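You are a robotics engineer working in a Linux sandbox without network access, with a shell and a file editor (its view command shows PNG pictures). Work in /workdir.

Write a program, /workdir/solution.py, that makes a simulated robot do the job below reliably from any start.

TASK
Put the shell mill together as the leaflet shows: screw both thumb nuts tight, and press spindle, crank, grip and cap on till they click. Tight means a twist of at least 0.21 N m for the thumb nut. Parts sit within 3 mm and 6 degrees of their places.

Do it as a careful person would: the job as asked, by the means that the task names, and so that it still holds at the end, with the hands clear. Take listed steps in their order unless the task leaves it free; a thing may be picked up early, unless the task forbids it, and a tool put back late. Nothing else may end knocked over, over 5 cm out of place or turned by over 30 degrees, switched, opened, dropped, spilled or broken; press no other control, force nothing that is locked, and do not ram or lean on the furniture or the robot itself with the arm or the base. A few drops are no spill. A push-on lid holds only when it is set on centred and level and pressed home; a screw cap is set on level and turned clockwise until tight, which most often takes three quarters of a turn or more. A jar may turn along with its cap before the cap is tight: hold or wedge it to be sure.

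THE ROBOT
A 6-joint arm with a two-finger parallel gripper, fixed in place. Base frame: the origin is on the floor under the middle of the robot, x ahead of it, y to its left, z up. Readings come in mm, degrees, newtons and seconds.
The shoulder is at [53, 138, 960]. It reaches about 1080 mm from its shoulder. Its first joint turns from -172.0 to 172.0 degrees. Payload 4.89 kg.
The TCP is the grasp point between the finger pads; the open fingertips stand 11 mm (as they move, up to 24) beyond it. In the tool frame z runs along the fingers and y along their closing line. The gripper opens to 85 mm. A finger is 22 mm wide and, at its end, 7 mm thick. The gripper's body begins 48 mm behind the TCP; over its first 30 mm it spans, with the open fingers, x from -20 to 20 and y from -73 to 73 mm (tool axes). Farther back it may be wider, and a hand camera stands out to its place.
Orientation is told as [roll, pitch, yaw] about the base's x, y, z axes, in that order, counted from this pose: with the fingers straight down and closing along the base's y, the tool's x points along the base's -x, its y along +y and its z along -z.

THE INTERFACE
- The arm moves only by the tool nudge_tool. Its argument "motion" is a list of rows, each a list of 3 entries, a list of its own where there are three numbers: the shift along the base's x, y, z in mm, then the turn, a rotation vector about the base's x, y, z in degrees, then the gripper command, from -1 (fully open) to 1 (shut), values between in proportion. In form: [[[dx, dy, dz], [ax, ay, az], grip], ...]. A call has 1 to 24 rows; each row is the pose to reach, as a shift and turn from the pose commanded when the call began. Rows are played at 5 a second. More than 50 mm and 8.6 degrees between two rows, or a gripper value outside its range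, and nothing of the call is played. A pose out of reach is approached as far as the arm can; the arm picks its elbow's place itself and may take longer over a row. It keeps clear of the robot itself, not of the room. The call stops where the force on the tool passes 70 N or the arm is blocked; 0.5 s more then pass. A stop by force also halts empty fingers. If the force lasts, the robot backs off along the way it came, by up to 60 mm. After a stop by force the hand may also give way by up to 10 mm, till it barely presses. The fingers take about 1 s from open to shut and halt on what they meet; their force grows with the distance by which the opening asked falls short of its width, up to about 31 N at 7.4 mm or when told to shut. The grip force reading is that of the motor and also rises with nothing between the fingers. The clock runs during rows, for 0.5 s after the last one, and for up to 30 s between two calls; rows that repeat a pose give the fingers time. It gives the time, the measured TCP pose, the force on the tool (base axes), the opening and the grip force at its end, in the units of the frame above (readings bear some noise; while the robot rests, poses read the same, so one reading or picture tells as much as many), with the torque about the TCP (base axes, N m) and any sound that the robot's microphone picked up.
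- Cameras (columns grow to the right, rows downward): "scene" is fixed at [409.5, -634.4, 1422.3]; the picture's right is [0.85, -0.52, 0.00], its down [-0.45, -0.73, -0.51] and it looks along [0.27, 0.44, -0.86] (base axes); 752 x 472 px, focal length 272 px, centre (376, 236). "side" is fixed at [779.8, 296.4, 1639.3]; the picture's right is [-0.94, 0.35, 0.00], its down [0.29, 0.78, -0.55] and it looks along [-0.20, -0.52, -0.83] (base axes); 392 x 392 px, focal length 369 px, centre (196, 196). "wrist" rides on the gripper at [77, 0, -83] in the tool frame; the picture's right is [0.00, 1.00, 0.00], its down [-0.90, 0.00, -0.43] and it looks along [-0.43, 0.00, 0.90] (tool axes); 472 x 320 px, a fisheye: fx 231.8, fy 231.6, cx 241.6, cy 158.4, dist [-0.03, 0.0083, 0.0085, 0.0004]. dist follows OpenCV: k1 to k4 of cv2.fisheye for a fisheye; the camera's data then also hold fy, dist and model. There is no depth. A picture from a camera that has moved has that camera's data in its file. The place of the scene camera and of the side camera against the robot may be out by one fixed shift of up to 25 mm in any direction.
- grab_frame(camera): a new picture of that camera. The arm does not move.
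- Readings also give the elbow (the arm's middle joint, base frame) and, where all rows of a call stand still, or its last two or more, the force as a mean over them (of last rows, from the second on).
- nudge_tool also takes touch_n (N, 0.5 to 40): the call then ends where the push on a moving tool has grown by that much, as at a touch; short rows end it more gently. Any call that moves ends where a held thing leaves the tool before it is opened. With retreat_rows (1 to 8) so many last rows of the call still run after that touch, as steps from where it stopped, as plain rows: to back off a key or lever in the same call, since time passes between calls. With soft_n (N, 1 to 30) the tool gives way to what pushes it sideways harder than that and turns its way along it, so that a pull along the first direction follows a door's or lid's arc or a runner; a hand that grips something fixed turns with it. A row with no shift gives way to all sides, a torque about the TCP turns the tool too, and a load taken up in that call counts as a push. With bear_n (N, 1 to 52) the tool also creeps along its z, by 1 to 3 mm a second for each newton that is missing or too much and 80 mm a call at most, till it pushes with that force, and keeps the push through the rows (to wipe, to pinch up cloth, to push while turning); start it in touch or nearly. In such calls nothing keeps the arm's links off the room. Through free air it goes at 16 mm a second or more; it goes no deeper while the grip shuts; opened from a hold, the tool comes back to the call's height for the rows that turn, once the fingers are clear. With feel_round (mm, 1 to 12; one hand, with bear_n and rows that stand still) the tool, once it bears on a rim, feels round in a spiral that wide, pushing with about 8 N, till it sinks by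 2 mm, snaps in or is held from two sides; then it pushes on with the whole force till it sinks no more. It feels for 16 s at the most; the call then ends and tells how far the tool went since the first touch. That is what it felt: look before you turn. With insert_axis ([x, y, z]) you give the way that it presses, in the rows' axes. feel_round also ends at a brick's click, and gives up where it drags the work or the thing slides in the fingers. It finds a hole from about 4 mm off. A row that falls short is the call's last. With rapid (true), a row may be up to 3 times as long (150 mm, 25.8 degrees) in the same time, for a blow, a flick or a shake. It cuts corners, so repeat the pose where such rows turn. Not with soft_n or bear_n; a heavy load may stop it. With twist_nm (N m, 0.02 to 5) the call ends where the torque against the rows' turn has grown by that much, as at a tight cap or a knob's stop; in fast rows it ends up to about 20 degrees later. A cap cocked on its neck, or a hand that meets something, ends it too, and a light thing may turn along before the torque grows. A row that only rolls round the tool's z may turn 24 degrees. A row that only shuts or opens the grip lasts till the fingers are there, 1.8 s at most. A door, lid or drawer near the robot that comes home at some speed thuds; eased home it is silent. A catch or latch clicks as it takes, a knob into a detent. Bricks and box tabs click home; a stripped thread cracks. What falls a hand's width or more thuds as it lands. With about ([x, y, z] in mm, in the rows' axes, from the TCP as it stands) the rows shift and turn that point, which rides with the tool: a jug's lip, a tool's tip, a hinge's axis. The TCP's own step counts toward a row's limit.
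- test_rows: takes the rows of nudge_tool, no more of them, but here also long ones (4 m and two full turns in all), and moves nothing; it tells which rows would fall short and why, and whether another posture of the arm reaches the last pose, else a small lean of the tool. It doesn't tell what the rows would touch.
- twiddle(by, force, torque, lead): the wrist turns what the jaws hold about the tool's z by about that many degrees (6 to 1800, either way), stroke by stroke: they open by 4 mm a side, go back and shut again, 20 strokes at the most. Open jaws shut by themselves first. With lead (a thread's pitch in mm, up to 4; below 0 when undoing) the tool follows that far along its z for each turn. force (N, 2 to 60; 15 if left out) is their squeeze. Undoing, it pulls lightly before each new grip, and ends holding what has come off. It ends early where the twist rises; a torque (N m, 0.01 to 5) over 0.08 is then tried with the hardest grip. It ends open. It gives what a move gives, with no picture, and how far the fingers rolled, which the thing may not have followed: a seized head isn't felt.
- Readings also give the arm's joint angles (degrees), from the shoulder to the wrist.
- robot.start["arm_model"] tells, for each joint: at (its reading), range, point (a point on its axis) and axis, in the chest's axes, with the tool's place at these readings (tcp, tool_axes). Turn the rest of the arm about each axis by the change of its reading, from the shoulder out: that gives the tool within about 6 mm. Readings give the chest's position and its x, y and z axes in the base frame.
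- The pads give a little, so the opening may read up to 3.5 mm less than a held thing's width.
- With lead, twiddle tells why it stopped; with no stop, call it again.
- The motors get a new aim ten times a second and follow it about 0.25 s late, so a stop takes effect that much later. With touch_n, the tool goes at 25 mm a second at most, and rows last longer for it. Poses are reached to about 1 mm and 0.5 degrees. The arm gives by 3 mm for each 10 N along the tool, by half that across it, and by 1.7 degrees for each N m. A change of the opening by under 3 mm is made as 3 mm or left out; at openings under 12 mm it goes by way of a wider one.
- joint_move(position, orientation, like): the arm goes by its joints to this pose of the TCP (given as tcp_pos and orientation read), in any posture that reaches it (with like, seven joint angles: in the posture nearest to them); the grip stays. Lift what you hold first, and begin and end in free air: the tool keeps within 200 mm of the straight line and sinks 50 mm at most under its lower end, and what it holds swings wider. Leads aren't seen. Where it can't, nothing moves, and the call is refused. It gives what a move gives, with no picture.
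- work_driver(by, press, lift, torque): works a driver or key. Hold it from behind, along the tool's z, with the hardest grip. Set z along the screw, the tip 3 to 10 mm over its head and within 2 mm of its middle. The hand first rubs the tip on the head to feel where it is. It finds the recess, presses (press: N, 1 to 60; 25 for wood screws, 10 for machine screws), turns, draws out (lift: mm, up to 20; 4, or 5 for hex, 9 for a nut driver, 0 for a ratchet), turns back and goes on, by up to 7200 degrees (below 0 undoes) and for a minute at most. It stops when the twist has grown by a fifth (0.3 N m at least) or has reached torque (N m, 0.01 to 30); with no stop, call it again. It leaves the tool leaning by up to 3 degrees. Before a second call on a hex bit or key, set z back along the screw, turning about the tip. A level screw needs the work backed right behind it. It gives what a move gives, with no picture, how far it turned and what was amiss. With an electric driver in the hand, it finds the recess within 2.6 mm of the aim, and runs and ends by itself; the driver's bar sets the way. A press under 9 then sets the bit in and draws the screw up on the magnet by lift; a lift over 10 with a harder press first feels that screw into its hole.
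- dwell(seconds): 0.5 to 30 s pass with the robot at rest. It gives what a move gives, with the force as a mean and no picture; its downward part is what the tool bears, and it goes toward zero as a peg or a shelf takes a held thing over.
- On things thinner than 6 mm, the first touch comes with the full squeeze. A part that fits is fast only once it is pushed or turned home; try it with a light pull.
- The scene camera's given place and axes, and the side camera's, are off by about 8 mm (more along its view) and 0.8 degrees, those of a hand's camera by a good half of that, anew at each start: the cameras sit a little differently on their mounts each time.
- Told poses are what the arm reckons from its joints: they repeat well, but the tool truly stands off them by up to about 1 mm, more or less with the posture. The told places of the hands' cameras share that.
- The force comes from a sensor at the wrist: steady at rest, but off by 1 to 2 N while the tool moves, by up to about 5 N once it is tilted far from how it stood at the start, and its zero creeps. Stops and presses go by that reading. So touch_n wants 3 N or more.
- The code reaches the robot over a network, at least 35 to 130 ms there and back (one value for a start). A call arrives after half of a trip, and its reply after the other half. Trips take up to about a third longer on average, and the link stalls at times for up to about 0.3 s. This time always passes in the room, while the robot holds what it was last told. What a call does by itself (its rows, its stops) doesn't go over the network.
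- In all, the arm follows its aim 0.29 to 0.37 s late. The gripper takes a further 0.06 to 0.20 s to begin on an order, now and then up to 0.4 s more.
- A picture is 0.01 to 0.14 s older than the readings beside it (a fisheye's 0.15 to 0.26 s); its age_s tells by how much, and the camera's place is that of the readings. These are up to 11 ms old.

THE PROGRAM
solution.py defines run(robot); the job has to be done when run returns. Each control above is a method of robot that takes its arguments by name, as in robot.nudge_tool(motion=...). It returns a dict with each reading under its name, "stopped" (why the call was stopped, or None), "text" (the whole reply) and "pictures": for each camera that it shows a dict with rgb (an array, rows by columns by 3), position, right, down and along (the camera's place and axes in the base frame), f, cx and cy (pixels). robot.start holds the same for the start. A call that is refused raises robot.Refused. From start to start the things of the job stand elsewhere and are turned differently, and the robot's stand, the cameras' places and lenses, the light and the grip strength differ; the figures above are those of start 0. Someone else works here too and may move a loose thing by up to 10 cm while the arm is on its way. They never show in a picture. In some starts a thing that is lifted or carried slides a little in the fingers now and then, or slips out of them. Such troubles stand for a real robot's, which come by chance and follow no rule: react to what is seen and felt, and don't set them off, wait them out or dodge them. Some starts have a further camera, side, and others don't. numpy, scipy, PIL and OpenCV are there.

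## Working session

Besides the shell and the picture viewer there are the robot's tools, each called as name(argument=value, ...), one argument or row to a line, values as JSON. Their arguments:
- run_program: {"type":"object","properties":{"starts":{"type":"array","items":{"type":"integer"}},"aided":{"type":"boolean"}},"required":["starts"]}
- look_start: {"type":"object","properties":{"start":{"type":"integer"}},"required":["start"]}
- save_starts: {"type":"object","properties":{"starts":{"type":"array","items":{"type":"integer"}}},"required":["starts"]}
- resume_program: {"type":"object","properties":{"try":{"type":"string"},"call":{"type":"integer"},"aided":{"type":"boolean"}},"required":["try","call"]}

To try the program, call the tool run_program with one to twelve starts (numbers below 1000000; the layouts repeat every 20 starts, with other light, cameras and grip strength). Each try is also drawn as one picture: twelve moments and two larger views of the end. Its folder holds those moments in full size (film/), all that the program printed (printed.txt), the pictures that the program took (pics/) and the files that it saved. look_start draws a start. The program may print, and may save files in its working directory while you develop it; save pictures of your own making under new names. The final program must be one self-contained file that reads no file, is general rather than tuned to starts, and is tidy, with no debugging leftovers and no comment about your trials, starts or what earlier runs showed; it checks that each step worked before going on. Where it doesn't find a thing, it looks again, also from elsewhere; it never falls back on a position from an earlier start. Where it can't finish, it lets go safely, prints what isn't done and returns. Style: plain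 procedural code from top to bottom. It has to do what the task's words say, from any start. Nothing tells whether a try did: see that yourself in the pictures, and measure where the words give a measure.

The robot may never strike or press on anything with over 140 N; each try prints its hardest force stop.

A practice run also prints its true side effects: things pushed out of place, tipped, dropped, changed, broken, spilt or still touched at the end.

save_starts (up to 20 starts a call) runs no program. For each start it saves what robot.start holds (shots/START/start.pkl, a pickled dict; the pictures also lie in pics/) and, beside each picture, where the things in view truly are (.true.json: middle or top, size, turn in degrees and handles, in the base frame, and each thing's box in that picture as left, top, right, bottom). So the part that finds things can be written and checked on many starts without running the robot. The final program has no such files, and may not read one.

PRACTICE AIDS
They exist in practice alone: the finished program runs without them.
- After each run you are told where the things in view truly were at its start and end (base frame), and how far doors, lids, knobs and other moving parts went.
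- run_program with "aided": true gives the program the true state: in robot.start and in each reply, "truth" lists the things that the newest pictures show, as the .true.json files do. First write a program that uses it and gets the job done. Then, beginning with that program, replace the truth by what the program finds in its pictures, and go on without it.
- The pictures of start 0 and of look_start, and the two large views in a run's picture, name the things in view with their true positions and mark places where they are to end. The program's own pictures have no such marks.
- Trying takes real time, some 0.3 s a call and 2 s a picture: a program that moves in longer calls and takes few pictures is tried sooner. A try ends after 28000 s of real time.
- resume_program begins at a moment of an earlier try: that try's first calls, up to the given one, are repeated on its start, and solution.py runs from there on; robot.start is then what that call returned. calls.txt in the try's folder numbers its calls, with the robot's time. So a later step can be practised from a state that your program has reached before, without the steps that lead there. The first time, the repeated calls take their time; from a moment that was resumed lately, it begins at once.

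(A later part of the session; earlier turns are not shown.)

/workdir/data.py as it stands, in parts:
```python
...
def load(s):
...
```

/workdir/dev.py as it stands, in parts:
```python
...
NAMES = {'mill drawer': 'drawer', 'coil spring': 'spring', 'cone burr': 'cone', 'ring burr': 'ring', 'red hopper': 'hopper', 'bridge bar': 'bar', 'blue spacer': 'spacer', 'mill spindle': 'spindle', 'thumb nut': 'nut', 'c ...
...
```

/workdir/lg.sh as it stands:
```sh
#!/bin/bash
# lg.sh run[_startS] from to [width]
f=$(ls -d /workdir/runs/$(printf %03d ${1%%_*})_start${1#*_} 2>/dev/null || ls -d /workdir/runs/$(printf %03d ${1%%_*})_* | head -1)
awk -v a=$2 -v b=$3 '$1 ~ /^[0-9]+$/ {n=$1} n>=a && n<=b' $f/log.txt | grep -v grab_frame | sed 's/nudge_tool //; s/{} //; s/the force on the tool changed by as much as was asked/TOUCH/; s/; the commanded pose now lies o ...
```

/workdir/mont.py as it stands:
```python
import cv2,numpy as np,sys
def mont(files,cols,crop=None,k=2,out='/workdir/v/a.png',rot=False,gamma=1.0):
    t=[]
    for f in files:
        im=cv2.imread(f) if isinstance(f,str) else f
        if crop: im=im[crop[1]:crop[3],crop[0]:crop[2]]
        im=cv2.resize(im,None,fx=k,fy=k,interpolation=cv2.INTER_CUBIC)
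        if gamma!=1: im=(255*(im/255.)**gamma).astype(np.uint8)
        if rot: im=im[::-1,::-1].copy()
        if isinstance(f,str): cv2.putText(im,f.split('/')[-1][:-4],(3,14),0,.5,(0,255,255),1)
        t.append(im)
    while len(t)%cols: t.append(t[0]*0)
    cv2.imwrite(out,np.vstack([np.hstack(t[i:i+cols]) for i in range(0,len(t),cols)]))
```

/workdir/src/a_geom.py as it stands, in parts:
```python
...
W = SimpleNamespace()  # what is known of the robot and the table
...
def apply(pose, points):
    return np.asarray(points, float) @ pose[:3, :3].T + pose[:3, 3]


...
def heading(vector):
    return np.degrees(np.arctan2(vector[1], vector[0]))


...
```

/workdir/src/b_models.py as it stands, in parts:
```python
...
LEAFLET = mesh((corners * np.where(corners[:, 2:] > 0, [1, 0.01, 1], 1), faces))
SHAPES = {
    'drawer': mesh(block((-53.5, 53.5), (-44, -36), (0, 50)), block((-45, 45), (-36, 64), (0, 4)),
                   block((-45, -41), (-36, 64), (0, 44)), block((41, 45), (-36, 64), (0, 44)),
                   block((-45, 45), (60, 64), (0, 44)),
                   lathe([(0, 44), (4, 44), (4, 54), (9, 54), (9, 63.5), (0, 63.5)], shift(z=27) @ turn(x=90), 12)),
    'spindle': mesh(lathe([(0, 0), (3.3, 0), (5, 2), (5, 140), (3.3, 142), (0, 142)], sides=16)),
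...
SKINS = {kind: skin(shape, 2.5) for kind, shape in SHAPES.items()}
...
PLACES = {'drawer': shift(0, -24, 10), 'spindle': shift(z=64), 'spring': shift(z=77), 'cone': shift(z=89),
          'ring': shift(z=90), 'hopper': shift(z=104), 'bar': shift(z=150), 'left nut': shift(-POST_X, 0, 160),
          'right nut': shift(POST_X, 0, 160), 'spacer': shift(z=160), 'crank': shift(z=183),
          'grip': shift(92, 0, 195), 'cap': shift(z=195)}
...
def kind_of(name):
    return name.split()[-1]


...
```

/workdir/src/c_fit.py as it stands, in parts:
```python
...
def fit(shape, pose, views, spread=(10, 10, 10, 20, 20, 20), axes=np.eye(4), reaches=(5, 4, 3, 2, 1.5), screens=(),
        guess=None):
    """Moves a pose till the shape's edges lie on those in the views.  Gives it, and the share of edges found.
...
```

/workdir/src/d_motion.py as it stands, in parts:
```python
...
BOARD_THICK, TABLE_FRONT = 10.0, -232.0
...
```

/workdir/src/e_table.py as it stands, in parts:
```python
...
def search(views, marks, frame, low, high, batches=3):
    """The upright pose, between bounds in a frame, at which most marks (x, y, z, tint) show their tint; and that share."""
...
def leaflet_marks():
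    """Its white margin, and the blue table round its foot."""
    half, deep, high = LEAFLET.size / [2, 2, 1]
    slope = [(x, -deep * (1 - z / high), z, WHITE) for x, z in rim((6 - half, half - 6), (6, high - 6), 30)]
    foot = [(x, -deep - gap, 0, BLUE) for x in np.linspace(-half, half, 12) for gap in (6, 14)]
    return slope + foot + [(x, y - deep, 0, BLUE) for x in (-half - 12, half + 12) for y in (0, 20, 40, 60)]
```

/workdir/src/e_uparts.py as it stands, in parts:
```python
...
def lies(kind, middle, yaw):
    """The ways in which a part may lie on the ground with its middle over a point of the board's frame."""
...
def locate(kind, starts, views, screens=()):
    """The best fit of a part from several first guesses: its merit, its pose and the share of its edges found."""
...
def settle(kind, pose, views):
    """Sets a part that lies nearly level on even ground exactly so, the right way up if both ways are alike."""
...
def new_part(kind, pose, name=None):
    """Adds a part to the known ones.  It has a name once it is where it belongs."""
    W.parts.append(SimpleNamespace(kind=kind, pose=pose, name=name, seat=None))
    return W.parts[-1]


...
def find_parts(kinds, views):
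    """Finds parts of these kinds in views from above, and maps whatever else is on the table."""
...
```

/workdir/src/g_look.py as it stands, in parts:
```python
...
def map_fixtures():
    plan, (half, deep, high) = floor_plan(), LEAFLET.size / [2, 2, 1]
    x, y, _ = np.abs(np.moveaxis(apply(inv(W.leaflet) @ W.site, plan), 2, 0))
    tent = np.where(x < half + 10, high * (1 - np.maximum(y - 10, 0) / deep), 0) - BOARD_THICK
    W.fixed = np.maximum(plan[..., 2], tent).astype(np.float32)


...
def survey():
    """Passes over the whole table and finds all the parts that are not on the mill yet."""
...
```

```bash
cd /workdir && ./lg.sh 21_12 338 360 220; grep -n "twiddle\|twist_nm" runs/021_start12/log.txt | sed 's/  */ /g' | cut -c1-420; grep -ho "('cap', [^)]*)" runs/018_*/log.txt runs/019_*/log.txt
```

```text
338 15 t 995.5 p [ -0.1 -0.9 248.8] F [-0.6 -0.8 0.3] T [-0.12, -0.02, -0.01] w 19.5 33.4 
 # in hand cap [-1.4 0.2 0.9] [-0.4 -1.4 0. ] 0.75 TRUTH-off [ 0.1 -1.6 -0.4] tilt 0
 # slid 0.4 1.2 0.73 0.75
 # mill [0.1 0.1 0. ] ax [-0. 0.] tilt 0.0 yaw 0.2 0.76
340 7 {'touch_n': 6} t 997.8 p [ 0.5 0.1 237.6] F [ 0.1 -0.9 0.2] T [-0.08, -0.09, -0.01] w 19.5 34.0 
341 10 {'touch_n': 5} t 1000.5 p [ 0.3 0.1 225.9] F [-0.4 -0.4 0.8] T [-0.12, -0.02, 0.0] w 19.5 34.4 
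 # sink False 2.3 [-0.35 0.5 0.19]
342 5 {'touch_n': 5} t 1002.0 p [ 0.3 0.3 225.9] F [-0.5 -0.9 0.9] T [-0.14, -0.07, 0.0] w 19.5 33.8 stopped in row 5: TOUCH
 # sink True 2.3 [-0.68 -0.32 6.69]
 # on cap 2.3
343 3 t 1003.4 p [ 0.3 0.3 225.8] F [-0.6 -0.7 0.5] T [-0.12, -0.02, 0.0] w 29.4 0.0 
344 6 t 1005.3 p [ 0.1 0.3 255.6] F [-0.2 -0.5 -0.8] T [-0.06, -0.03, -0.01] w 29.4 0.1 
345 5 t 1007.0 p [ 0.1 0.2 257.7] F [-0.4 -0.7 -0.4] T [-0.1, -0.02, -0.02] w 0.0 27.9 
 # mill [ 0.5 -0.4 0. ] ax [-0. 0.] tilt 0.0 yaw -0.1 0.7
347 5 {'touch_n': 5} t 1008.8 p [ 0. 0.1 242.3] F [-0.3 -1. 1. ] T [-0.12, -0.06, 0.01] w 0.0 27.7 
348 6 {'touch_n': 5} t 1010.7 p [ 0.4 -0.1 238.2] F [-0.2 -0.9 1.2] T [-0.15, -0.1, 0.0] w 0.0 24.1 heard: snap | stopped in row 6: TOUCH
 # pressed cap 1.8736979693144349 1
349 7 t 1012.7 p [ 0.6 -0.3 273.1] F [ 0.1 -0.5 -0.1] T [-0.05, -0.06, -0.01] w 0.0 27.2 
350 6 t 1014.7 p [ -3.1 -5.1 297.6] F [-0.4 -0.1 0.2] T [-0.04, 0.02, -0.01] w 0.0 26.7 
 # mill [ 0.1 -0.1 0. ] ax [-0. 0.] tilt 0.0 yaw 0.2 0.77
 # check cap 0.89 1.7 0.8 TRUTH-off [-0.1 -1. 1.7] tilt 0 
 # DONE cap 
352 8 t 1017.2 p [ 0. -120.4 329.2] F [-0.2 -0.2 -0. ] T [-0.04, 0.0, 0.01] w 84.9 0.1 
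347:211 twiddle 0 {'by': 1800, 'force': 25, 'torque': 0.26, 'lead': 1.25} t 518.8 p [-52. 0.8 191.8] F [-0. -0.3 0.2] T [-0.03, -0.02, 0.0] w 41.2 0.0 fingers rolled: 960.0 | strokes: 6
348:212 twiddle 0 {'by': 1800, 'force': 25, 'torque': 0.26, 'lead': 1.25} t 583.5 p [-51.7 0.4 189. ] F [0.2 0.5 0.6] T [0.08, 0.02, 0.0] w 41.2 0.1 fingers rolled: 900.0 | strokes: 6
349:213 twiddle 0 {'by': 1800, 'force': 25, 'torque': 0.26, 'lead': 1.25} t 631.1 p [-51.8 0.6 187.3] F [ 0. -0. 0.2] T [0.0, -0.01, 0.0] w 41.2 0.1 fingers rolled: 410.0 | strokes: 5 | stopped: the twist at the wrist rose to the torque asked for
351:215 nudge_tool 23 {'twist_nm': 0.22999999999999998} t 634.5 p [-51.8 0.6 187.3] F [0.7 0.3 0.1] T [-0.02, 0.05, 0.0] w 27.3 33.1 stopped in row 4: the torque grew by the amount asked; the commanded pose is now the measured one
359: # KEEP left_nut sim 640.2 real 1141 {'nudge_tool': 598, 'grab_frame': 102, 'twiddle': 378} cpu 52
395:242 twiddle 0 {'by': 1800, 'force': 25, 'torque': 0.26, 'lead': 1.25} t 749.0 p [ 52.1 0.1 191.7] F [-0.1 -0.1 0.5] T [-0.01, -0.02, -0.01] w 41.2 0.2 fingers rolled: 1150.0 | strokes: 7
396:243 twiddle 0 {'by': 1800, 'force': 25, 'torque': 0.26, 'lead': 1.25} t 822.2 p [ 52. 0.7 189. ] F [-0.5 -0.4 0.2] T [-0.07, 0.02, -0.01] w 41.2 0.0 fingers rolled: 722.0 | strokes: 7 | stopped: the twist at the wrist rose to the torque asked for
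398:245 nudge_tool 23 {'twist_nm': 0.22999999999999998} t 825.3 p [ 51.9 0.7 189. ] F [-0.6 -0.4 0.7] T [-0.1, 0.03, -0.04] w 26.7 33.7 stopped in row 4: the torque grew by the amount asked; the commanded pose is now the measured one
406: # KEEP right_nut sim 831.1 real 1540 {'nudge_tool': 674, 'grab_frame': 111, 'twiddle': 689} cpu 55
442: # KEEP spacer sim 871.7 real 1599 {'nudge_tool': 723, 'grab_frame': 117, 'twiddle': 689} cpu 59
489: # KEEP crank sim 922.8 real 1686 {'nudge_tool': 800, 'grab_frame': 126, 'twiddle': 689} cpu 61
533: # KEEP grip sim 970.8 real 1772 {'nudge_tool': 874, 'grab_frame': 136, 'twiddle': 689} cpu 63
574: # KEEP cap sim 1014.7 real 1849 {'nudge_tool': 939, 'grab_frame': 145, 'twiddle': 689} cpu 66
('cap', [-283.2, 119.6, -2.0], 0, 163.0)
('cap', [-283.2, 119.6, -2.0], 0, 163.0)
('cap', [-283.2, 119.6, 37.0], 0, 164.0)
('cap', [0.3, -1.3, 218.0], 0, 145.0)
('cap', [-0.4, -0.6, 204.0], 0, 145.0)
('cap', [-0.4, -0.6, 204.0], 0, 145.0)
('cap', [-0.4, -0.6, 204.0], 0, 145.0)
('cap', [-0.4, -0.6, 204.0], 0, 145.0)
```

View /workdir/runs/021_start12/film.png

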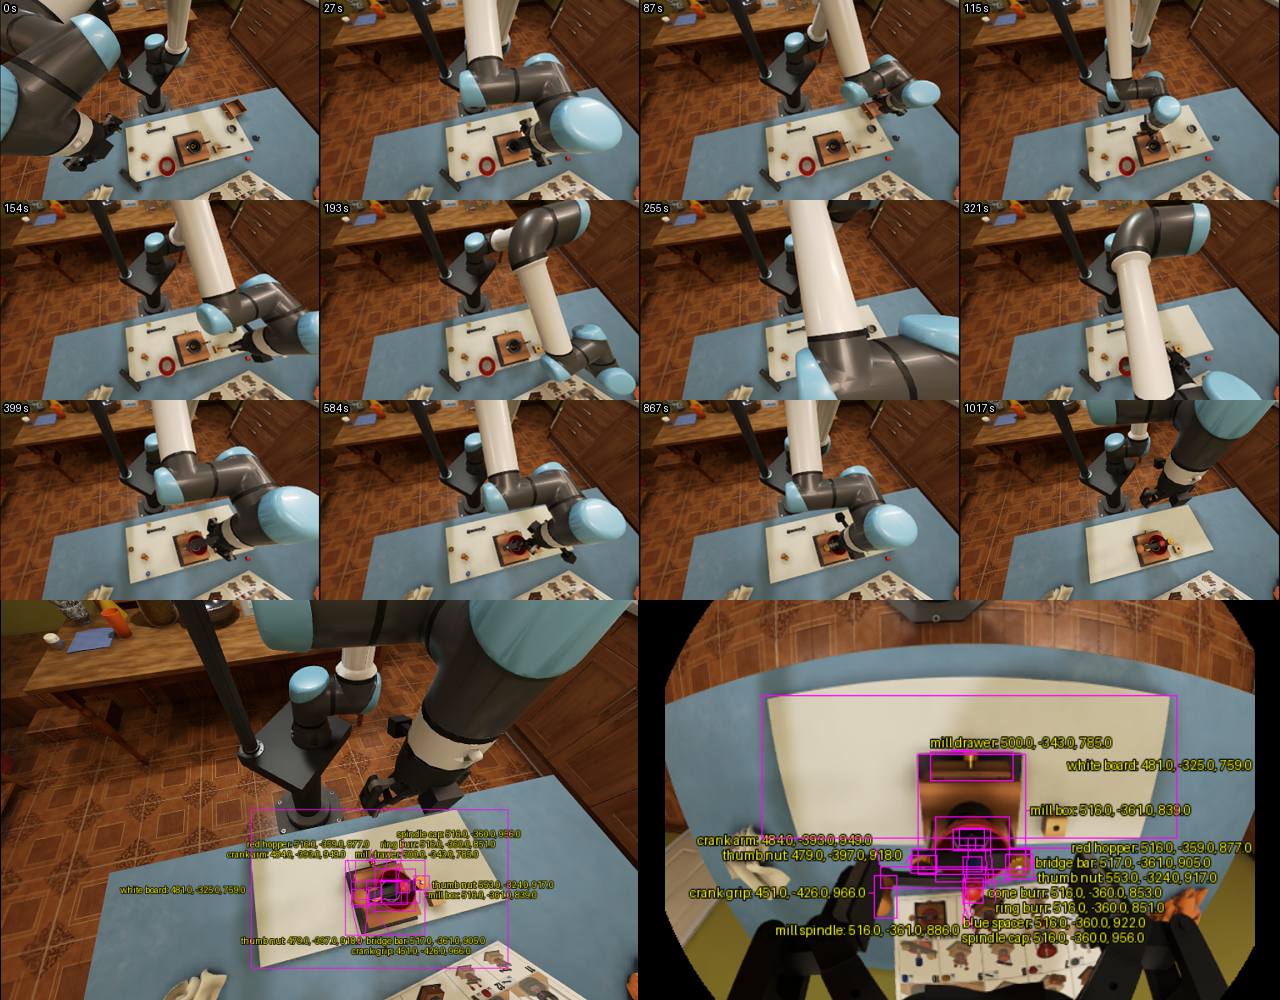

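```bash
cd /workdir && f() { grep -h "^   #" runs/$1/log.txt | grep -v "# sink False\|# mill\|still there\|KEEP\|in hand\|# slid" | cut -c1-170 | sed 's/  */ /g'; }; f 021_start7 | sed -n '/found drawer/,/found spring/p;/DONE hopper/,$p' | head -40; echo; f 021_start1 | sed -n '/found drawer/,$p' | grep -v "# on\|# take\|# check\|DONE" | head -90
```

```text
 # found drawer [-336.3 -118.3 -0.1] ax [1.2 0.1] tilt 1.2 yaw 115.4 125
 # found hopper [155.7 26.1 0. ] ax [ 0.4 -0.1] tilt 0.4 yaw -0.8 96
 # found bar [345.9 73.3 -2. ] ax [39.9 3.6] tilt 40.1 yaw 95.3 75
 # found crank [ 218.7 -139.6 11.8] ax [14.7 75. ] tilt 87.0 yaw 165.3 93
 # found nut [256.7 46.1 -0.5] ax [0.4 5.3] tilt 5.3 yaw -1.8 39
 # found nut [234.4 -10. 0.2] ax [2.2 4.8] tilt 5.3 yaw -23.1 35
 # found holder [-139. 40.4 0.2] ax [-0.3 1. ] tilt 1.0 yaw 89.9 52
 # found grip [ 323.8 -209.8 -0.1] ax [14.9 52.9] tilt 56.9 yaw 67.4 24
 # found spacer [ 278.8 -109.1 -0.3] ax [ 0.3 -0.7] tilt 0.7 yaw 2.7 43
 # found cap [-258.1 39.1 -0.1] ax [0.5 1.8] tilt 1.9 yaw -7.6 28
 # found ring [-159. -164.1 0.1] ax [-0.4 -0.8] tilt 0.9 yaw -6.2 55
 # found cone [-301.1 37.4 -0.1] ax [-0. -0.3] tilt 0.3 yaw 4.3 39
 # found spring [-305.6 90.8 2.4] ax [ 6.9 -21.4] tilt 22.6 yaw 18.7 17
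 # DONE hopper 
 # examine bar [346.2 73.4 -2.6] ax [38.5 3.5] tilt 38.7 yaw 95.3 [0.72 0.53] gap 0.3 TRUTH-off [ 1.2 0.8 -0.6] tilt 39 
 # TROUBLE Trouble('the fingers have no room at the bar')
 # examine bar [346.1 73.6 -2.3] ax [38.1 3.4] tilt 38.3 yaw 95.3 [0.74 0.52] gap 0.6 TRUTH-off [ 1.4 0.6 -1. ] tilt 39 
 # TROUBLE Trouble('the fingers have no room at the bar')
 # examine bar [346.5 73.7 -3. ] ax [36.9 3.2] tilt 37.1 yaw 95.2 [0.73 0.52] gap 0.3 TRUTH-off [ 1. 0.6 -0.4] tilt 39 
 # TROUBLE Trouble('the fingers have no room at the bar')
 # examine bar [346.2 73.6 -2.4] ax [37.8 3.5] tilt 38.0 yaw 95.2 [0.71 0.54] gap 0.4 TRUTH-off [ 1.3 0.7 -0.9] tilt 39 
 # TROUBLE Trouble('the fingers have no room at the bar')
 # examine bar [346.2 73.7 -2.6] ax [37. 3.3] tilt 37.1 yaw 95.2 [0.75 0.53] gap 0.5 TRUTH-off [ 1.4 0.6 -0.7] tilt 39 
 # TROUBLE Trouble('the fingers have no room at the bar')
 # examine bar [346.3 73.5 -2.5] ax [38.3 3.5] tilt 38.5 yaw 95.3 [0.71 0.52] gap 0.4 TRUTH-off [ 1.2 0.7 -0.7] tilt 39 
 # TROUBLE Trouble('the fingers have no room at the bar')
 # examine bar [346.3 73.7 -2.9] ax [37. 3.3] tilt 37.2 yaw 95.2 [0.74 0.53] gap 0.2 TRUTH-off [ 1.2 0.6 -0.5] tilt 39 
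 # TROUBLE Trouble('the fingers have no room at the bar')
 # examine bar [346.4 73.6 -3.2] ax [36.8 3.2] tilt 37.0 yaw 95.2 [0.72 0.53] gap 0.1 TRUTH-off [ 1.2 0.7 -0.2] tilt 39 
 # FAILED Traceback (most recent call last):

 # found drawer [-377.5 -24.4 -4.9] ax [-5.1 -1.2] tilt 5.2 yaw 112.5 67
 # found hopper [205.9 47.4 -0.1] ax [0.4 0.5] tilt 0.7 yaw -4.9 98
 # found bar [174.1 -65.5 0.2] ax [ 0.2 -0.5] tilt 0.5 yaw -0.1 172
 # found crank [ 121.8 -221.2 3.3] ax [ 49.4 -39.7] tilt 97.2 yaw 49.2 62
 # found nut [269.1 -42.8 0.3] ax [ 2.5 -2.1] tilt 3.3 yaw 7.5 39
 # found nut [356. -22. -11.8] ax [-1.2 6. ] tilt 6.1 yaw 0.4 27
 # found holder [-140.9 38.9 -0.1] ax [0.5 1.3] tilt 1.4 yaw -0.0 51
 # found grip [ 334.7 -110.6 11.1] ax [-5.6 79. ] tilt 80.5 yaw 156.0 34
 # found spacer [353.3 9.2 -1. ] ax [87.6 -2.4] tilt 90.4 yaw -95.0 17
 # found cap [ -45.3 -117. -0.7] ax [ 0.1 -0.5] tilt 0.5 yaw -6.2 29
 # found ring [-303. -180.6 0.2] ax [ 0.1 -0.5] tilt 0.5 yaw -1.6 50
 # found cone [-177.7 -138.2 0.1] ax [-0.1 -0. ] tilt 0.1 yaw -0.6 41
 # found spring [-126.1 -170.4 0. ] ax [ 3.1 -1. ] tilt 3.3 yaw -3.3 26
 # examine cap [ -45.9 -116. -0. ] ax [-0. -0.] tilt 0.0 yaw 16.5 [0.66 0.88] gap -0.0 TRUTH-off [-0.9 -0.6 -0. ] tilt 0 
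 # set down cap [-159. -67. 0.] ax [-0. 0.] tilt 0.0 yaw 30.0 hand tilt 0
 # examine drawer [-377.9 -25.3 -3.2] ax [-5.4 0.4] tilt 5.4 yaw 112.0 [0.66 0.71] gap -0.6 TRUTH-off [-0.2 -0.2 0.8] tilt 5 
 # drawer short 1.4
 # examine spindle [-141. 39.4 -0. ] ax [0. 0.] tilt 0.0 yaw 0.1 [0.88 0.93] gap -0.0 TRUTH-off [-0.9 -0.6 0.5] tilt 0 
 # sink True 2.5 [-0. 0.16 1.57]
 # sink True 2.5 [0.07 0.23 1.77]
 # examine spring [-125.9 -170.7 0. ] ax [-0. -0.] tilt 0.0 yaw 4.9 [0.74 0.72] gap 0.0 TRUTH-off [-0.6 -0.5 0.4] tilt 0 
 # examine cone [-178.1 -138. 0.1] ax [-0. -0.] tilt 0.0 yaw -7.9 [0.7 0.75] gap 0.1 TRUTH-off [-0. -0.1 0.3] tilt 0 
 # TROUBLE Trouble('the cone has moved')
 # examine cone [-184.2 -127.7 17.6] ax [ 63.2 -26.7] tilt 91.7 yaw 148.6 [0.05 0.17] gap 1.6 TRUTH-off [ 52.1 -15.9 -2.7] tilt 0 
 # TROUBLE Lost('the cone is not where it was seen')
 # found hopper [206.7 48.1 0.4] ax [-0.3 0.4] tilt 0.5 yaw -2.5 86
 # found bar [175. -64.8 1.2] ax [-0.2 1.2] tilt 1.2 yaw 180.0 180
 # found crank [ 122.9 -220.8 3. ] ax [ 49.5 -39.5] tilt 97.7 yaw 49.3 50
 # found nut [272.3 -43.7 1. ] ax [-5.4 3.8] tilt 6.6 yaw -6.3 39
 # found nut [355.8 -16.6 -10.7] ax [ -1.7 -11.5] tilt 11.7 yaw -9.1 22
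 # found grip [ 330.8 -110.7 11.1] ax [-10.7 74.9] tilt 79.5 yaw 59.1 25
 # found spacer [377.4 9.1 -0.7] ax [-82.9 6.3] tilt 93.2 yaw 51.6 16
 # found cap [-159. -67. 0.2] ax [0. 1.1] tilt 1.1 yaw -3.0 32
 # found ring [-302.7 -179.9 -0.1] ax [ 0.2 -1.4] tilt 1.4 yaw -14.6 67
 # found cone [-119.1 -149.8 0.1] ax [-0. -0.4] tilt 0.4 yaw 3.7 55
 # examine cone [-119.3 -150.3 0.1] ax [-0. -0.] tilt 0.0 yaw -4.6 [0.72 0.72] gap 0.1 TRUTH-off [-0.2 0.3 0.3] tilt 0 
 # examine ring [-303. -181.1 0.2] ax [-0. -0.] tilt 0.0 yaw 1.3 [0.69 0.8 ] gap 0.2 TRUTH-off [-0.2 -0.5 0. ] tilt 0 
 # examine hopper [205.7 48. -0. ] ax [-0. -0.] tilt 0.0 yaw -2.2 [0.91 0.84] gap -0.0 TRUTH-off [-1.1 0.1 0.5] tilt 0 
 # examine bar [174.5 -65. 0.1] ax [-0. -0.] tilt 0.0 yaw -0.0 [0.79 0.9 ] gap 0.1 TRUTH-off [-0.7 -0.1 0.4] tilt 0 
 # sink True 0.5 [1.32 0.07 4.62]
 # sink True 0.3 [ 0.76 -0.53 6. ]
 # examine nut [270. -42.6 -0. ] ax [-0. -0.] tilt 0.0 yaw -24.0 [0.67 0.77] gap -0.0 TRUTH-off [-0.9 -0.3 0.2] tilt 0 
 # sink True 6.3 [ 0. -0. 0.57]
 # tight left nut 1.4 27.2 stopped in row 4: the torque grew by the amount asked; the commanded pose is now the measured one [ 0.02 -0.02 0. ] [0.04, 0.0, 0.01]
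 # examine nut [355. -19.5 -10. ] ax [-0. -0.] tilt 0.0 yaw -1.2 [0.83 0.77] gap -0.0 TRUTH-off [-0.3 0.1 0.2] tilt 0 
 # TROUBLE Trouble('the fingers have no room at the nut')
 # examine nut [355. -19.4 -10.1] ax [-0. -0.] tilt 0.0 yaw 7.6 [0.84 0.75] gap -0.1 TRUTH-off [-0.3 0. 0.3] tilt 0 
 # TROUBLE Trouble('the fingers have no room at the nut')
 # examine nut [355. -19.4 -10.1] ax [-0. -0.] tilt 0.0 yaw 1.2 [0.82 0.79] gap -0.1 TRUTH-off [-0.3 0.1 0.3] tilt 0 
 # TROUBLE Trouble('the fingers have no room at the nut')
 # examine nut [354.9 -19.3 -10. ] ax [-0. -0.] tilt 0.0 yaw 5.5 [0.85 0.78] gap -0.0 TRUTH-off [-0.2 -0. 0.2] tilt 0 
 # TROUBLE Trouble('the fingers have no room at the nut')
 # examine nut [355.1 -19.5 -10.1] ax [-0. -0.] tilt 0.0 yaw 6.5 [0.8 0.74] gap -0.1 TRUTH-off [-0.4 0.1 0.3] tilt 0 
 # TROUBLE Trouble('the fingers have no room at the nut')
 # examine nut [354.9 -19.6 -10.1] ax [-0. -0.] tilt 0.0 yaw 15.0 [0.85 0.78] gap -0.1 TRUTH-off [-0.2 0.2 0.3] tilt 0 
 # TROUBLE Trouble('the fingers have no room at the nut')
 # examine nut [354.9 -19.4 -10. ] ax [-0. -0.] tilt 0.0 yaw 18.7 [0.84 0.76] gap -0.0 TRUTH-off [-0.2 0.1 0.2] tilt 0 
 # TROUBLE Trouble('the fingers have no room at the nut')
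 # examine nut [354.8 -19.4 -10.1] ax [-0. -0.] tilt 0.0 yaw 3.8 [0.86 0.77] gap -0.1 TRUTH-off [-0.2 0. 0.3] tilt 0 
 # FAILED Traceback (most recent call last):
```

```bash
cd /workdir && ls runs/021_start7 | tail -30 | tr '\n' ' '; ls runs/021_start7/pics | tail -8 | tr '\n' ' '; ls runs/021_start1/pics | tail -6 | tr '\n' ' '; cat data.py; cat t_close.py | head -50
```

```text
d121_check_cone.jpg d125_ring.jpg d131_hand_ring.jpg d134_hand_ring.jpg d143_check_ring.jpg d147_hopper.jpg d153_hand_hopper.jpg d156_hand_hopper.jpg d164_check_hopper.jpg d168_bar.jpg d172_bar.jpg d176_bar.jpg d180_bar.jpg d184_bar.jpg d188_bar.jpg d192_bar.jpg d196_bar.jpg film film.png log.txt pics printed.txt solution.py state_cone.pkl state_drawer.pkl state_hopper.pkl state_ring.pkl state_spindle.pkl state_spring.pkl state_survey.pkl 225_wrist.json 225_wrist.png 227_wrist.json 227_wrist.png 229_wrist.json 229_wrist.png 231_wrist.json 231_wrist.png 326_wrist.json 326_wrist.png 328_wrist.json 328_wrist.png 330_wrist.json 330_wrist.png import pickle,sys,glob,time
exec(''.join(open(f).read() for f in sorted(glob.glob('/workdir/src/*.py'))))
exec(open('/workdir/dev.py').read())
def load(s):
    d=pickle.load(open(glob.glob(f'/workdir/runs/01[67]_start{20+s}/data.pkl')[0],'rb'))
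    st=pickle.load(open(f'/workdir/shots/{s}/start.pkl','rb'))
    W.arm,W.chest=st['arm_model'],shift(*st['chest position'])
    W.mount,W.mill,W.site=d['mount'],d['mill'],d['mill'].copy(); W.parts=[]; W.held=None; W.width=85
    for k in ('over','survey','cal','close'):
        vs=[]
        for x in d[k]:
            v=make_view(x['lens']); v.screens=[(mesh(*gripper(x['width'], 1.0), block((-22, 22), (-75, 75), (-70, -44))), v.tool)]; v.hand=[*gripper(x['width'], 1.0), block((-22, 22), (-75, 75), (-70, -44))]; v.truth=x['truth']; v.kind=x.get('kind'); v.centre=x.get('centre'); vs.append(v)
        d[k]=vs
    P=apply(W.site,[(x,y,0) for x in range(-300,301,20) for y in range(-170,-90,20)])
    W.white=np.log(np.median(np.vstack([v.image[tuple(project(v,P).astype(int)[in_picture(v,project(v,P))].T[::-1])] for v in d['over']]),0)+6)
    things=[]
    for v in d['survey'][::-1]:
        for t in v.truth:
            if t['name'] in NAMES and sum(o['name']==t['name'] for o in things)<1+(t['name']=='thumb nut') and all(norm(np.subtract(o['centre'],t['centre']))>12 for o in things): things.append(t)
    d['things']=things
    return SimpleNamespace(**d)
def show(ims,cols,name='a',k=1):
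    ims=[np.clip(i,0,255).astype(np.uint8) for i in ims]; ims=[np.dstack([i]*3) if i.ndim==2 else i for i in ims]
    while len(ims)%cols: ims.append(ims[0]*0)
    im=np.vstack([np.hstack(ims[i:i+cols]) for i in range(0,len(ims),cols)])[:,:,::-1]
    cv2.imwrite(f'/workdir/v/{name}.png',cv2.resize(im,None,fx=k,fy=k,interpolation=cv2.INTER_CUBIC if k>1 else cv2.INTER_AREA))
def crop(v,c,r,size=100,im=None):
    p=project(v,np.array(c,float)); k=size/(2*r*v.lens['f']/norm(v.pose[:3,3]-c))
    return cv2.warpAffine(v.image if im is None else im,np.array([[-k,0,size/2+k*p[0]],[0,-k,size/2+k*p[1]]]),(size,size),flags=cv2.INTER_CUBIC if im is None else cv2.INTER_NEAREST)
from t_find import *
for s in map(int,sys.argv[2:]):
    d=load(s); parts=pickle.load(open(f'v/parts{s}.pkl','rb')); W.parts=parts; out=[]; res=[]; t0=time.time()
    for t in d.things:
        k=NAMES[t['name']]; vs=[v for v in d.close if v.kind==k and v.centre==t['centre']]
        if len(vs)<2 or (sys.argv[1]!='all' and k not in sys.argv[1]): continue
        p=min([p for p in parts if p.kind==k],key=lambda p:norm(apply(p.pose,SHAPES[k].middle)-t['centre']))
        mid=apply(inv(W.site)@p.pose,SKINS[k].mean(0))
        if norm(apply(p.pose,SHAPES[k].middle)-t['centre'])>25: mid=apply(inv(W.site),t['centre'])
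        screens=[(SHAPES[o.kind],o.pose) for o in parts if o is not p and norm(o.pose[:3,3]-p.pose[:3,3])<150]
        value,pose,share=locate(k,[p.pose]+lies(k,mid,heading((inv(W.site)@p.pose)[:3,0])),vs,[])
        pose=settle(k,pose,vs,[]); m=apply(pose,SHAPES[k].middle); e=m-t['centre']; a=tilt(pose); da=min(abs(a-t['tilt']),abs(180-a-t['tilt'])) if k in('spring','spacer','bar') else abs(a-t['tilt'])
        res.append((k,pose,share,value,e,da))
        if norm(e)>2.2 or da>3 or share<.55: out.append(f"{k} e{norm(e):.1f} {a:.0f}/{t['tilt']:.0f} sh{share:.2f} m{value:.0f} g{ground_gap(k,pose):.1f}")
    print(s,f'{time.time()-t0:.0f}s',' | '.join(out),flush=True); pickle.dump(res,open(f'v/close{s}.pkl','wb'))
```

```bash
cd /workdir && python3 -c "
from mont import *
mont(['runs/021_start7/pics/229_wrist.png','runs/021_start7/pics/231_wrist.png','runs/021_start1/pics/328_wrist.png','runs/021_start1/pics/330_wrist.png'],2,crop=(100,50,380,270),k=2,gamma=.7)"
```

```text
(no output)
```

View /workdir/v/a.png

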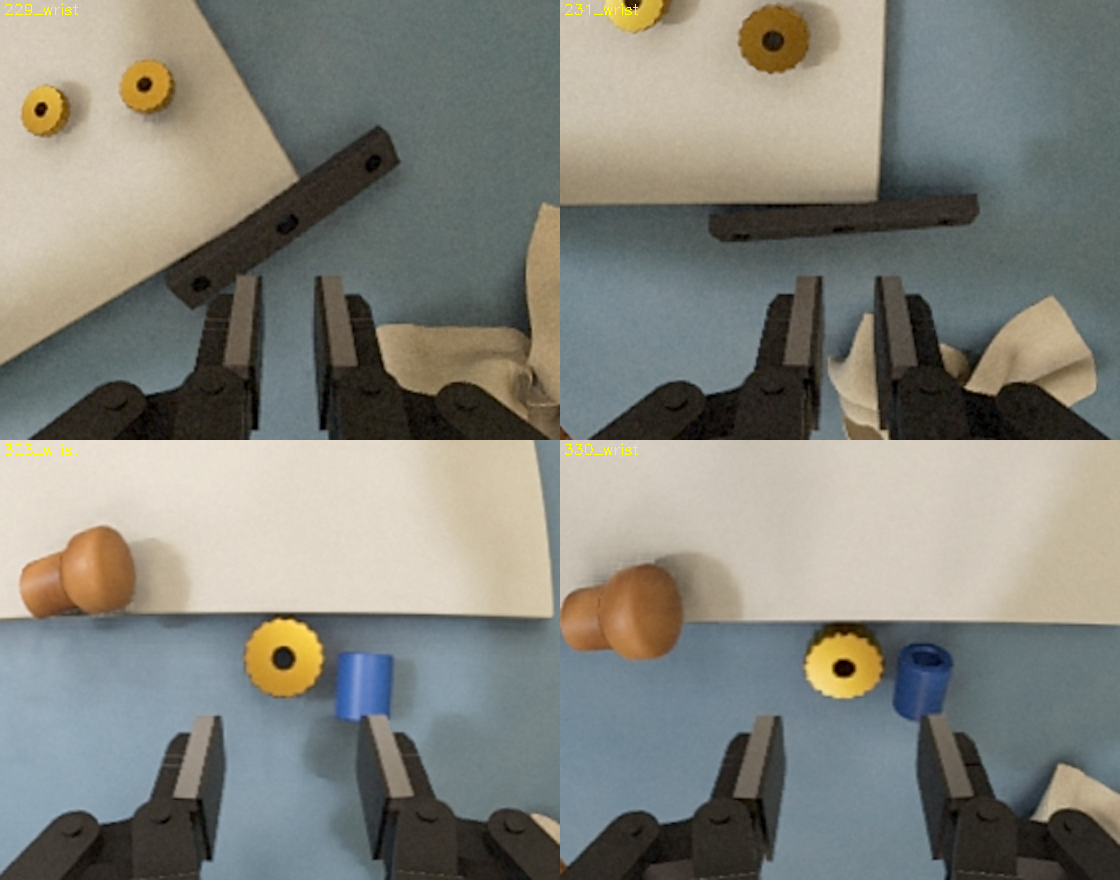

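```bash
cd /workdir && ls v/*.pkl | wc -l && cat t_find.py both.sh && cat > t_prep.py <<'EOF'
# survey + close-ups offline -> v/world{s}.pkl (poses of all parts, fixtures)
from data import *
say=lambda *a:None
for s in map(int,sys.argv[2:]):
    t0=time.time(); d=load(s); W.misses=[]; W.surveys=1
    leaflet,_=search(d.over,leaflet_marks(),W.site,(-250,170,-BOARD_THICK,-30),(250,450,-BOARD_THICK,30),8)
    W.leaflet,_=fit(LEAFLET,leaflet,d.over,(15,15,0.01,0.01,0.01,5),reaches=(8,6,4,3,2))
    map_fixtures(); new_part('mill',W.mill,'mill').seat=np.eye(4)
    n=len(d.survey)//2
    find_parts([kind_of(x) for x in ['holder',*PLACES]], d.survey[:n])
    out=[]
    for t in d.things:
        k=NAMES[t['name']]; vs=[v for v in d.close if v.kind==k and v.centre==t['centre']]
        ps=[p for p in W.parts if p.kind==k]
        if not ps: out.append(k+' MISSING'); continue
        p=min(ps,key=lambda p:norm(apply(p.pose,SHAPES[k].middle)-t['centre']))
        e0=norm(apply(p.pose,SHAPES[k].middle)-t['centre'])
        if e0>12: out.append(f'{k} survey off {e0:.0f}')
        if len(vs)<2 or k=='spindle': continue
        mid=apply(inv(W.site)@p.pose,SKINS[k].mean(0)) if e0<25 else apply(inv(W.site),t['centre'])
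        pose=locate(k,[p.pose]+lies(k,mid,heading((inv(W.site)@p.pose)[:3,0])),vs)[1]
        p.pose=settle(k,pose,vs); e=norm(apply(p.pose,SHAPES[k].middle)-t['centre'])
        if e>2.5: out.append(f'{k} close off {e:.1f}')
    print(s,len(d.survey),f'{time.time()-t0:.0f}s',out,flush=True)
    pickle.dump({k:v for k,v in vars(W).items() if k!='robot'},open(f'v/world{s}.pkl','wb'))
EOF
./both.sh t_prep.py x
```

```text
40
from data import *
def err(p,things):
    ts=[t for t in things if NAMES[t['name']]==p.kind]
    if not ts: return f'{p.kind}{apply(inv(W.site),p.pose[:3,3]).round()}', False
    m=apply(p.pose,SHAPES[p.kind].middle); t=min(ts,key=lambda t:norm(m-t['centre'])); e=norm(m-t['centre']); a=tilt(p.pose)
    da=min(abs(a-t['tilt']),abs(180-a-t['tilt'])) if p.kind in('spring','spacer','bar') else abs(a-t['tilt'])
    return f"{p.kind} e{e:.1f} tilt {a:.0f}/{t['tilt']:.0f}", e>4.5 or (da>8 and p.kind not in ('spring','nut'))
if __name__=='__main__':
  import os; W.verbose=os.environ.get('V')
  for s in map(int,sys.argv[2:]):
    d=load(s); t0=time.time(); W.fixed=ground(floor_plan()).astype(np.float32)
    P=apply(inv(W.site)@d.leaf,skin(LEAFLET,3)); np.maximum.at(W.fixed,cells(P),P[:,2]+10); W.fixed=cv2.dilate(W.fixed,np.ones((3,3),np.uint8))
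    W.parts=[SimpleNamespace(kind='mill',name='mill',pose=W.mill)]
    k=int(sys.argv[1]); find_parts([k for k in LOOKS if k!='spindle']+['nut'],d.survey[7*k:7*k+7])
    r=[(err(p,d.things),p.dbg) for p in W.parts[1:]]
    print(s,len(r),f'{time.time()-t0:.0f}s',' | '.join(f'{e[0]} {g}' for e,g in r if e[1] or (e[0].startswith('holder') and abs(apply(inv(W.site),[p for p in W.parts if p.kind=='holder'][0].pose[:3,3])-[-140,40,0]).max()>3)).replace('np.float64',''),flush=True)
    pickle.dump(W.parts,open(f'v/parts{s}.pkl','wb'))
#!/bin/bash
# both.sh script arg : runs layouts 0-9 and 10-19 in parallel
export OMP_NUM_THREADS=1 OPENBLAS_NUM_THREADS=1
python3 "$@" $(seq 0 9) > /tmp/a.txt 2>&1 & python3 "$@" $(seq 10 19) > /tmp/b.txt 2>&1; wait; cat /tmp/a.txt /tmp/b.txt | sed 's/  */ /g'
Traceback (most recent call last):
 File "/workdir/t_prep.py", line 10, in <module>
 find_parts([kind_of(x) for x in ['holder',*PLACES]], d.survey[:n])
 ~~~~~~~~~~^^^^^^^^^^^^^^^^^^^^^^^^^^^^^^^^^^^^^^^^^^^^^^^^^^^^^^^^
 File "<string>", line 905, in find_parts
 File "<string>", line 878, in find_part
 File "<string>", line 24, in say
AttributeError: 'types.SimpleNamespace' object has no attribute 'robot'
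Traceback (most recent call last):
 File "/workdir/t_prep.py", line 10, in <module>
 find_parts([kind_of(x) for x in ['holder',*PLACES]], d.survey[:n])
 ~~~~~~~~~~^^^^^^^^^^^^^^^^^^^^^^^^^^^^^^^^^^^^^^^^^^^^^^^^^^^^^^^^
 File "<string>", line 905, in find_parts
 File "<string>", line 878, in find_part
 File "<string>", line 24, in say
AttributeError: 'types.SimpleNamespace' object has no attribute 'robot'
```

```bash
cd /workdir && sed -i "s/^say=lambda \*a:None/W.robot=SimpleNamespace(log=open('\/dev\/null','w'))/" t_prep.py && ./both.sh t_prep.py x
```

```text
0 14 28s []
1 14 25s []
2 14 27s []
3 14 27s []
4 14 26s []
5 14 27s []
6 14 23s ['crank survey off 13']
7 14 32s []
8 14 42s []
9 14 33s ['bar close off 11.9']
10 14 31s []
11 14 25s []
12 14 24s []
13 14 25s []
14 14 24s []
15 14 25s []
16 14 27s []
17 14 35s ['crank close off 2.8']
18 14 36s []
19 14 45s ['drawer survey off 24']
```

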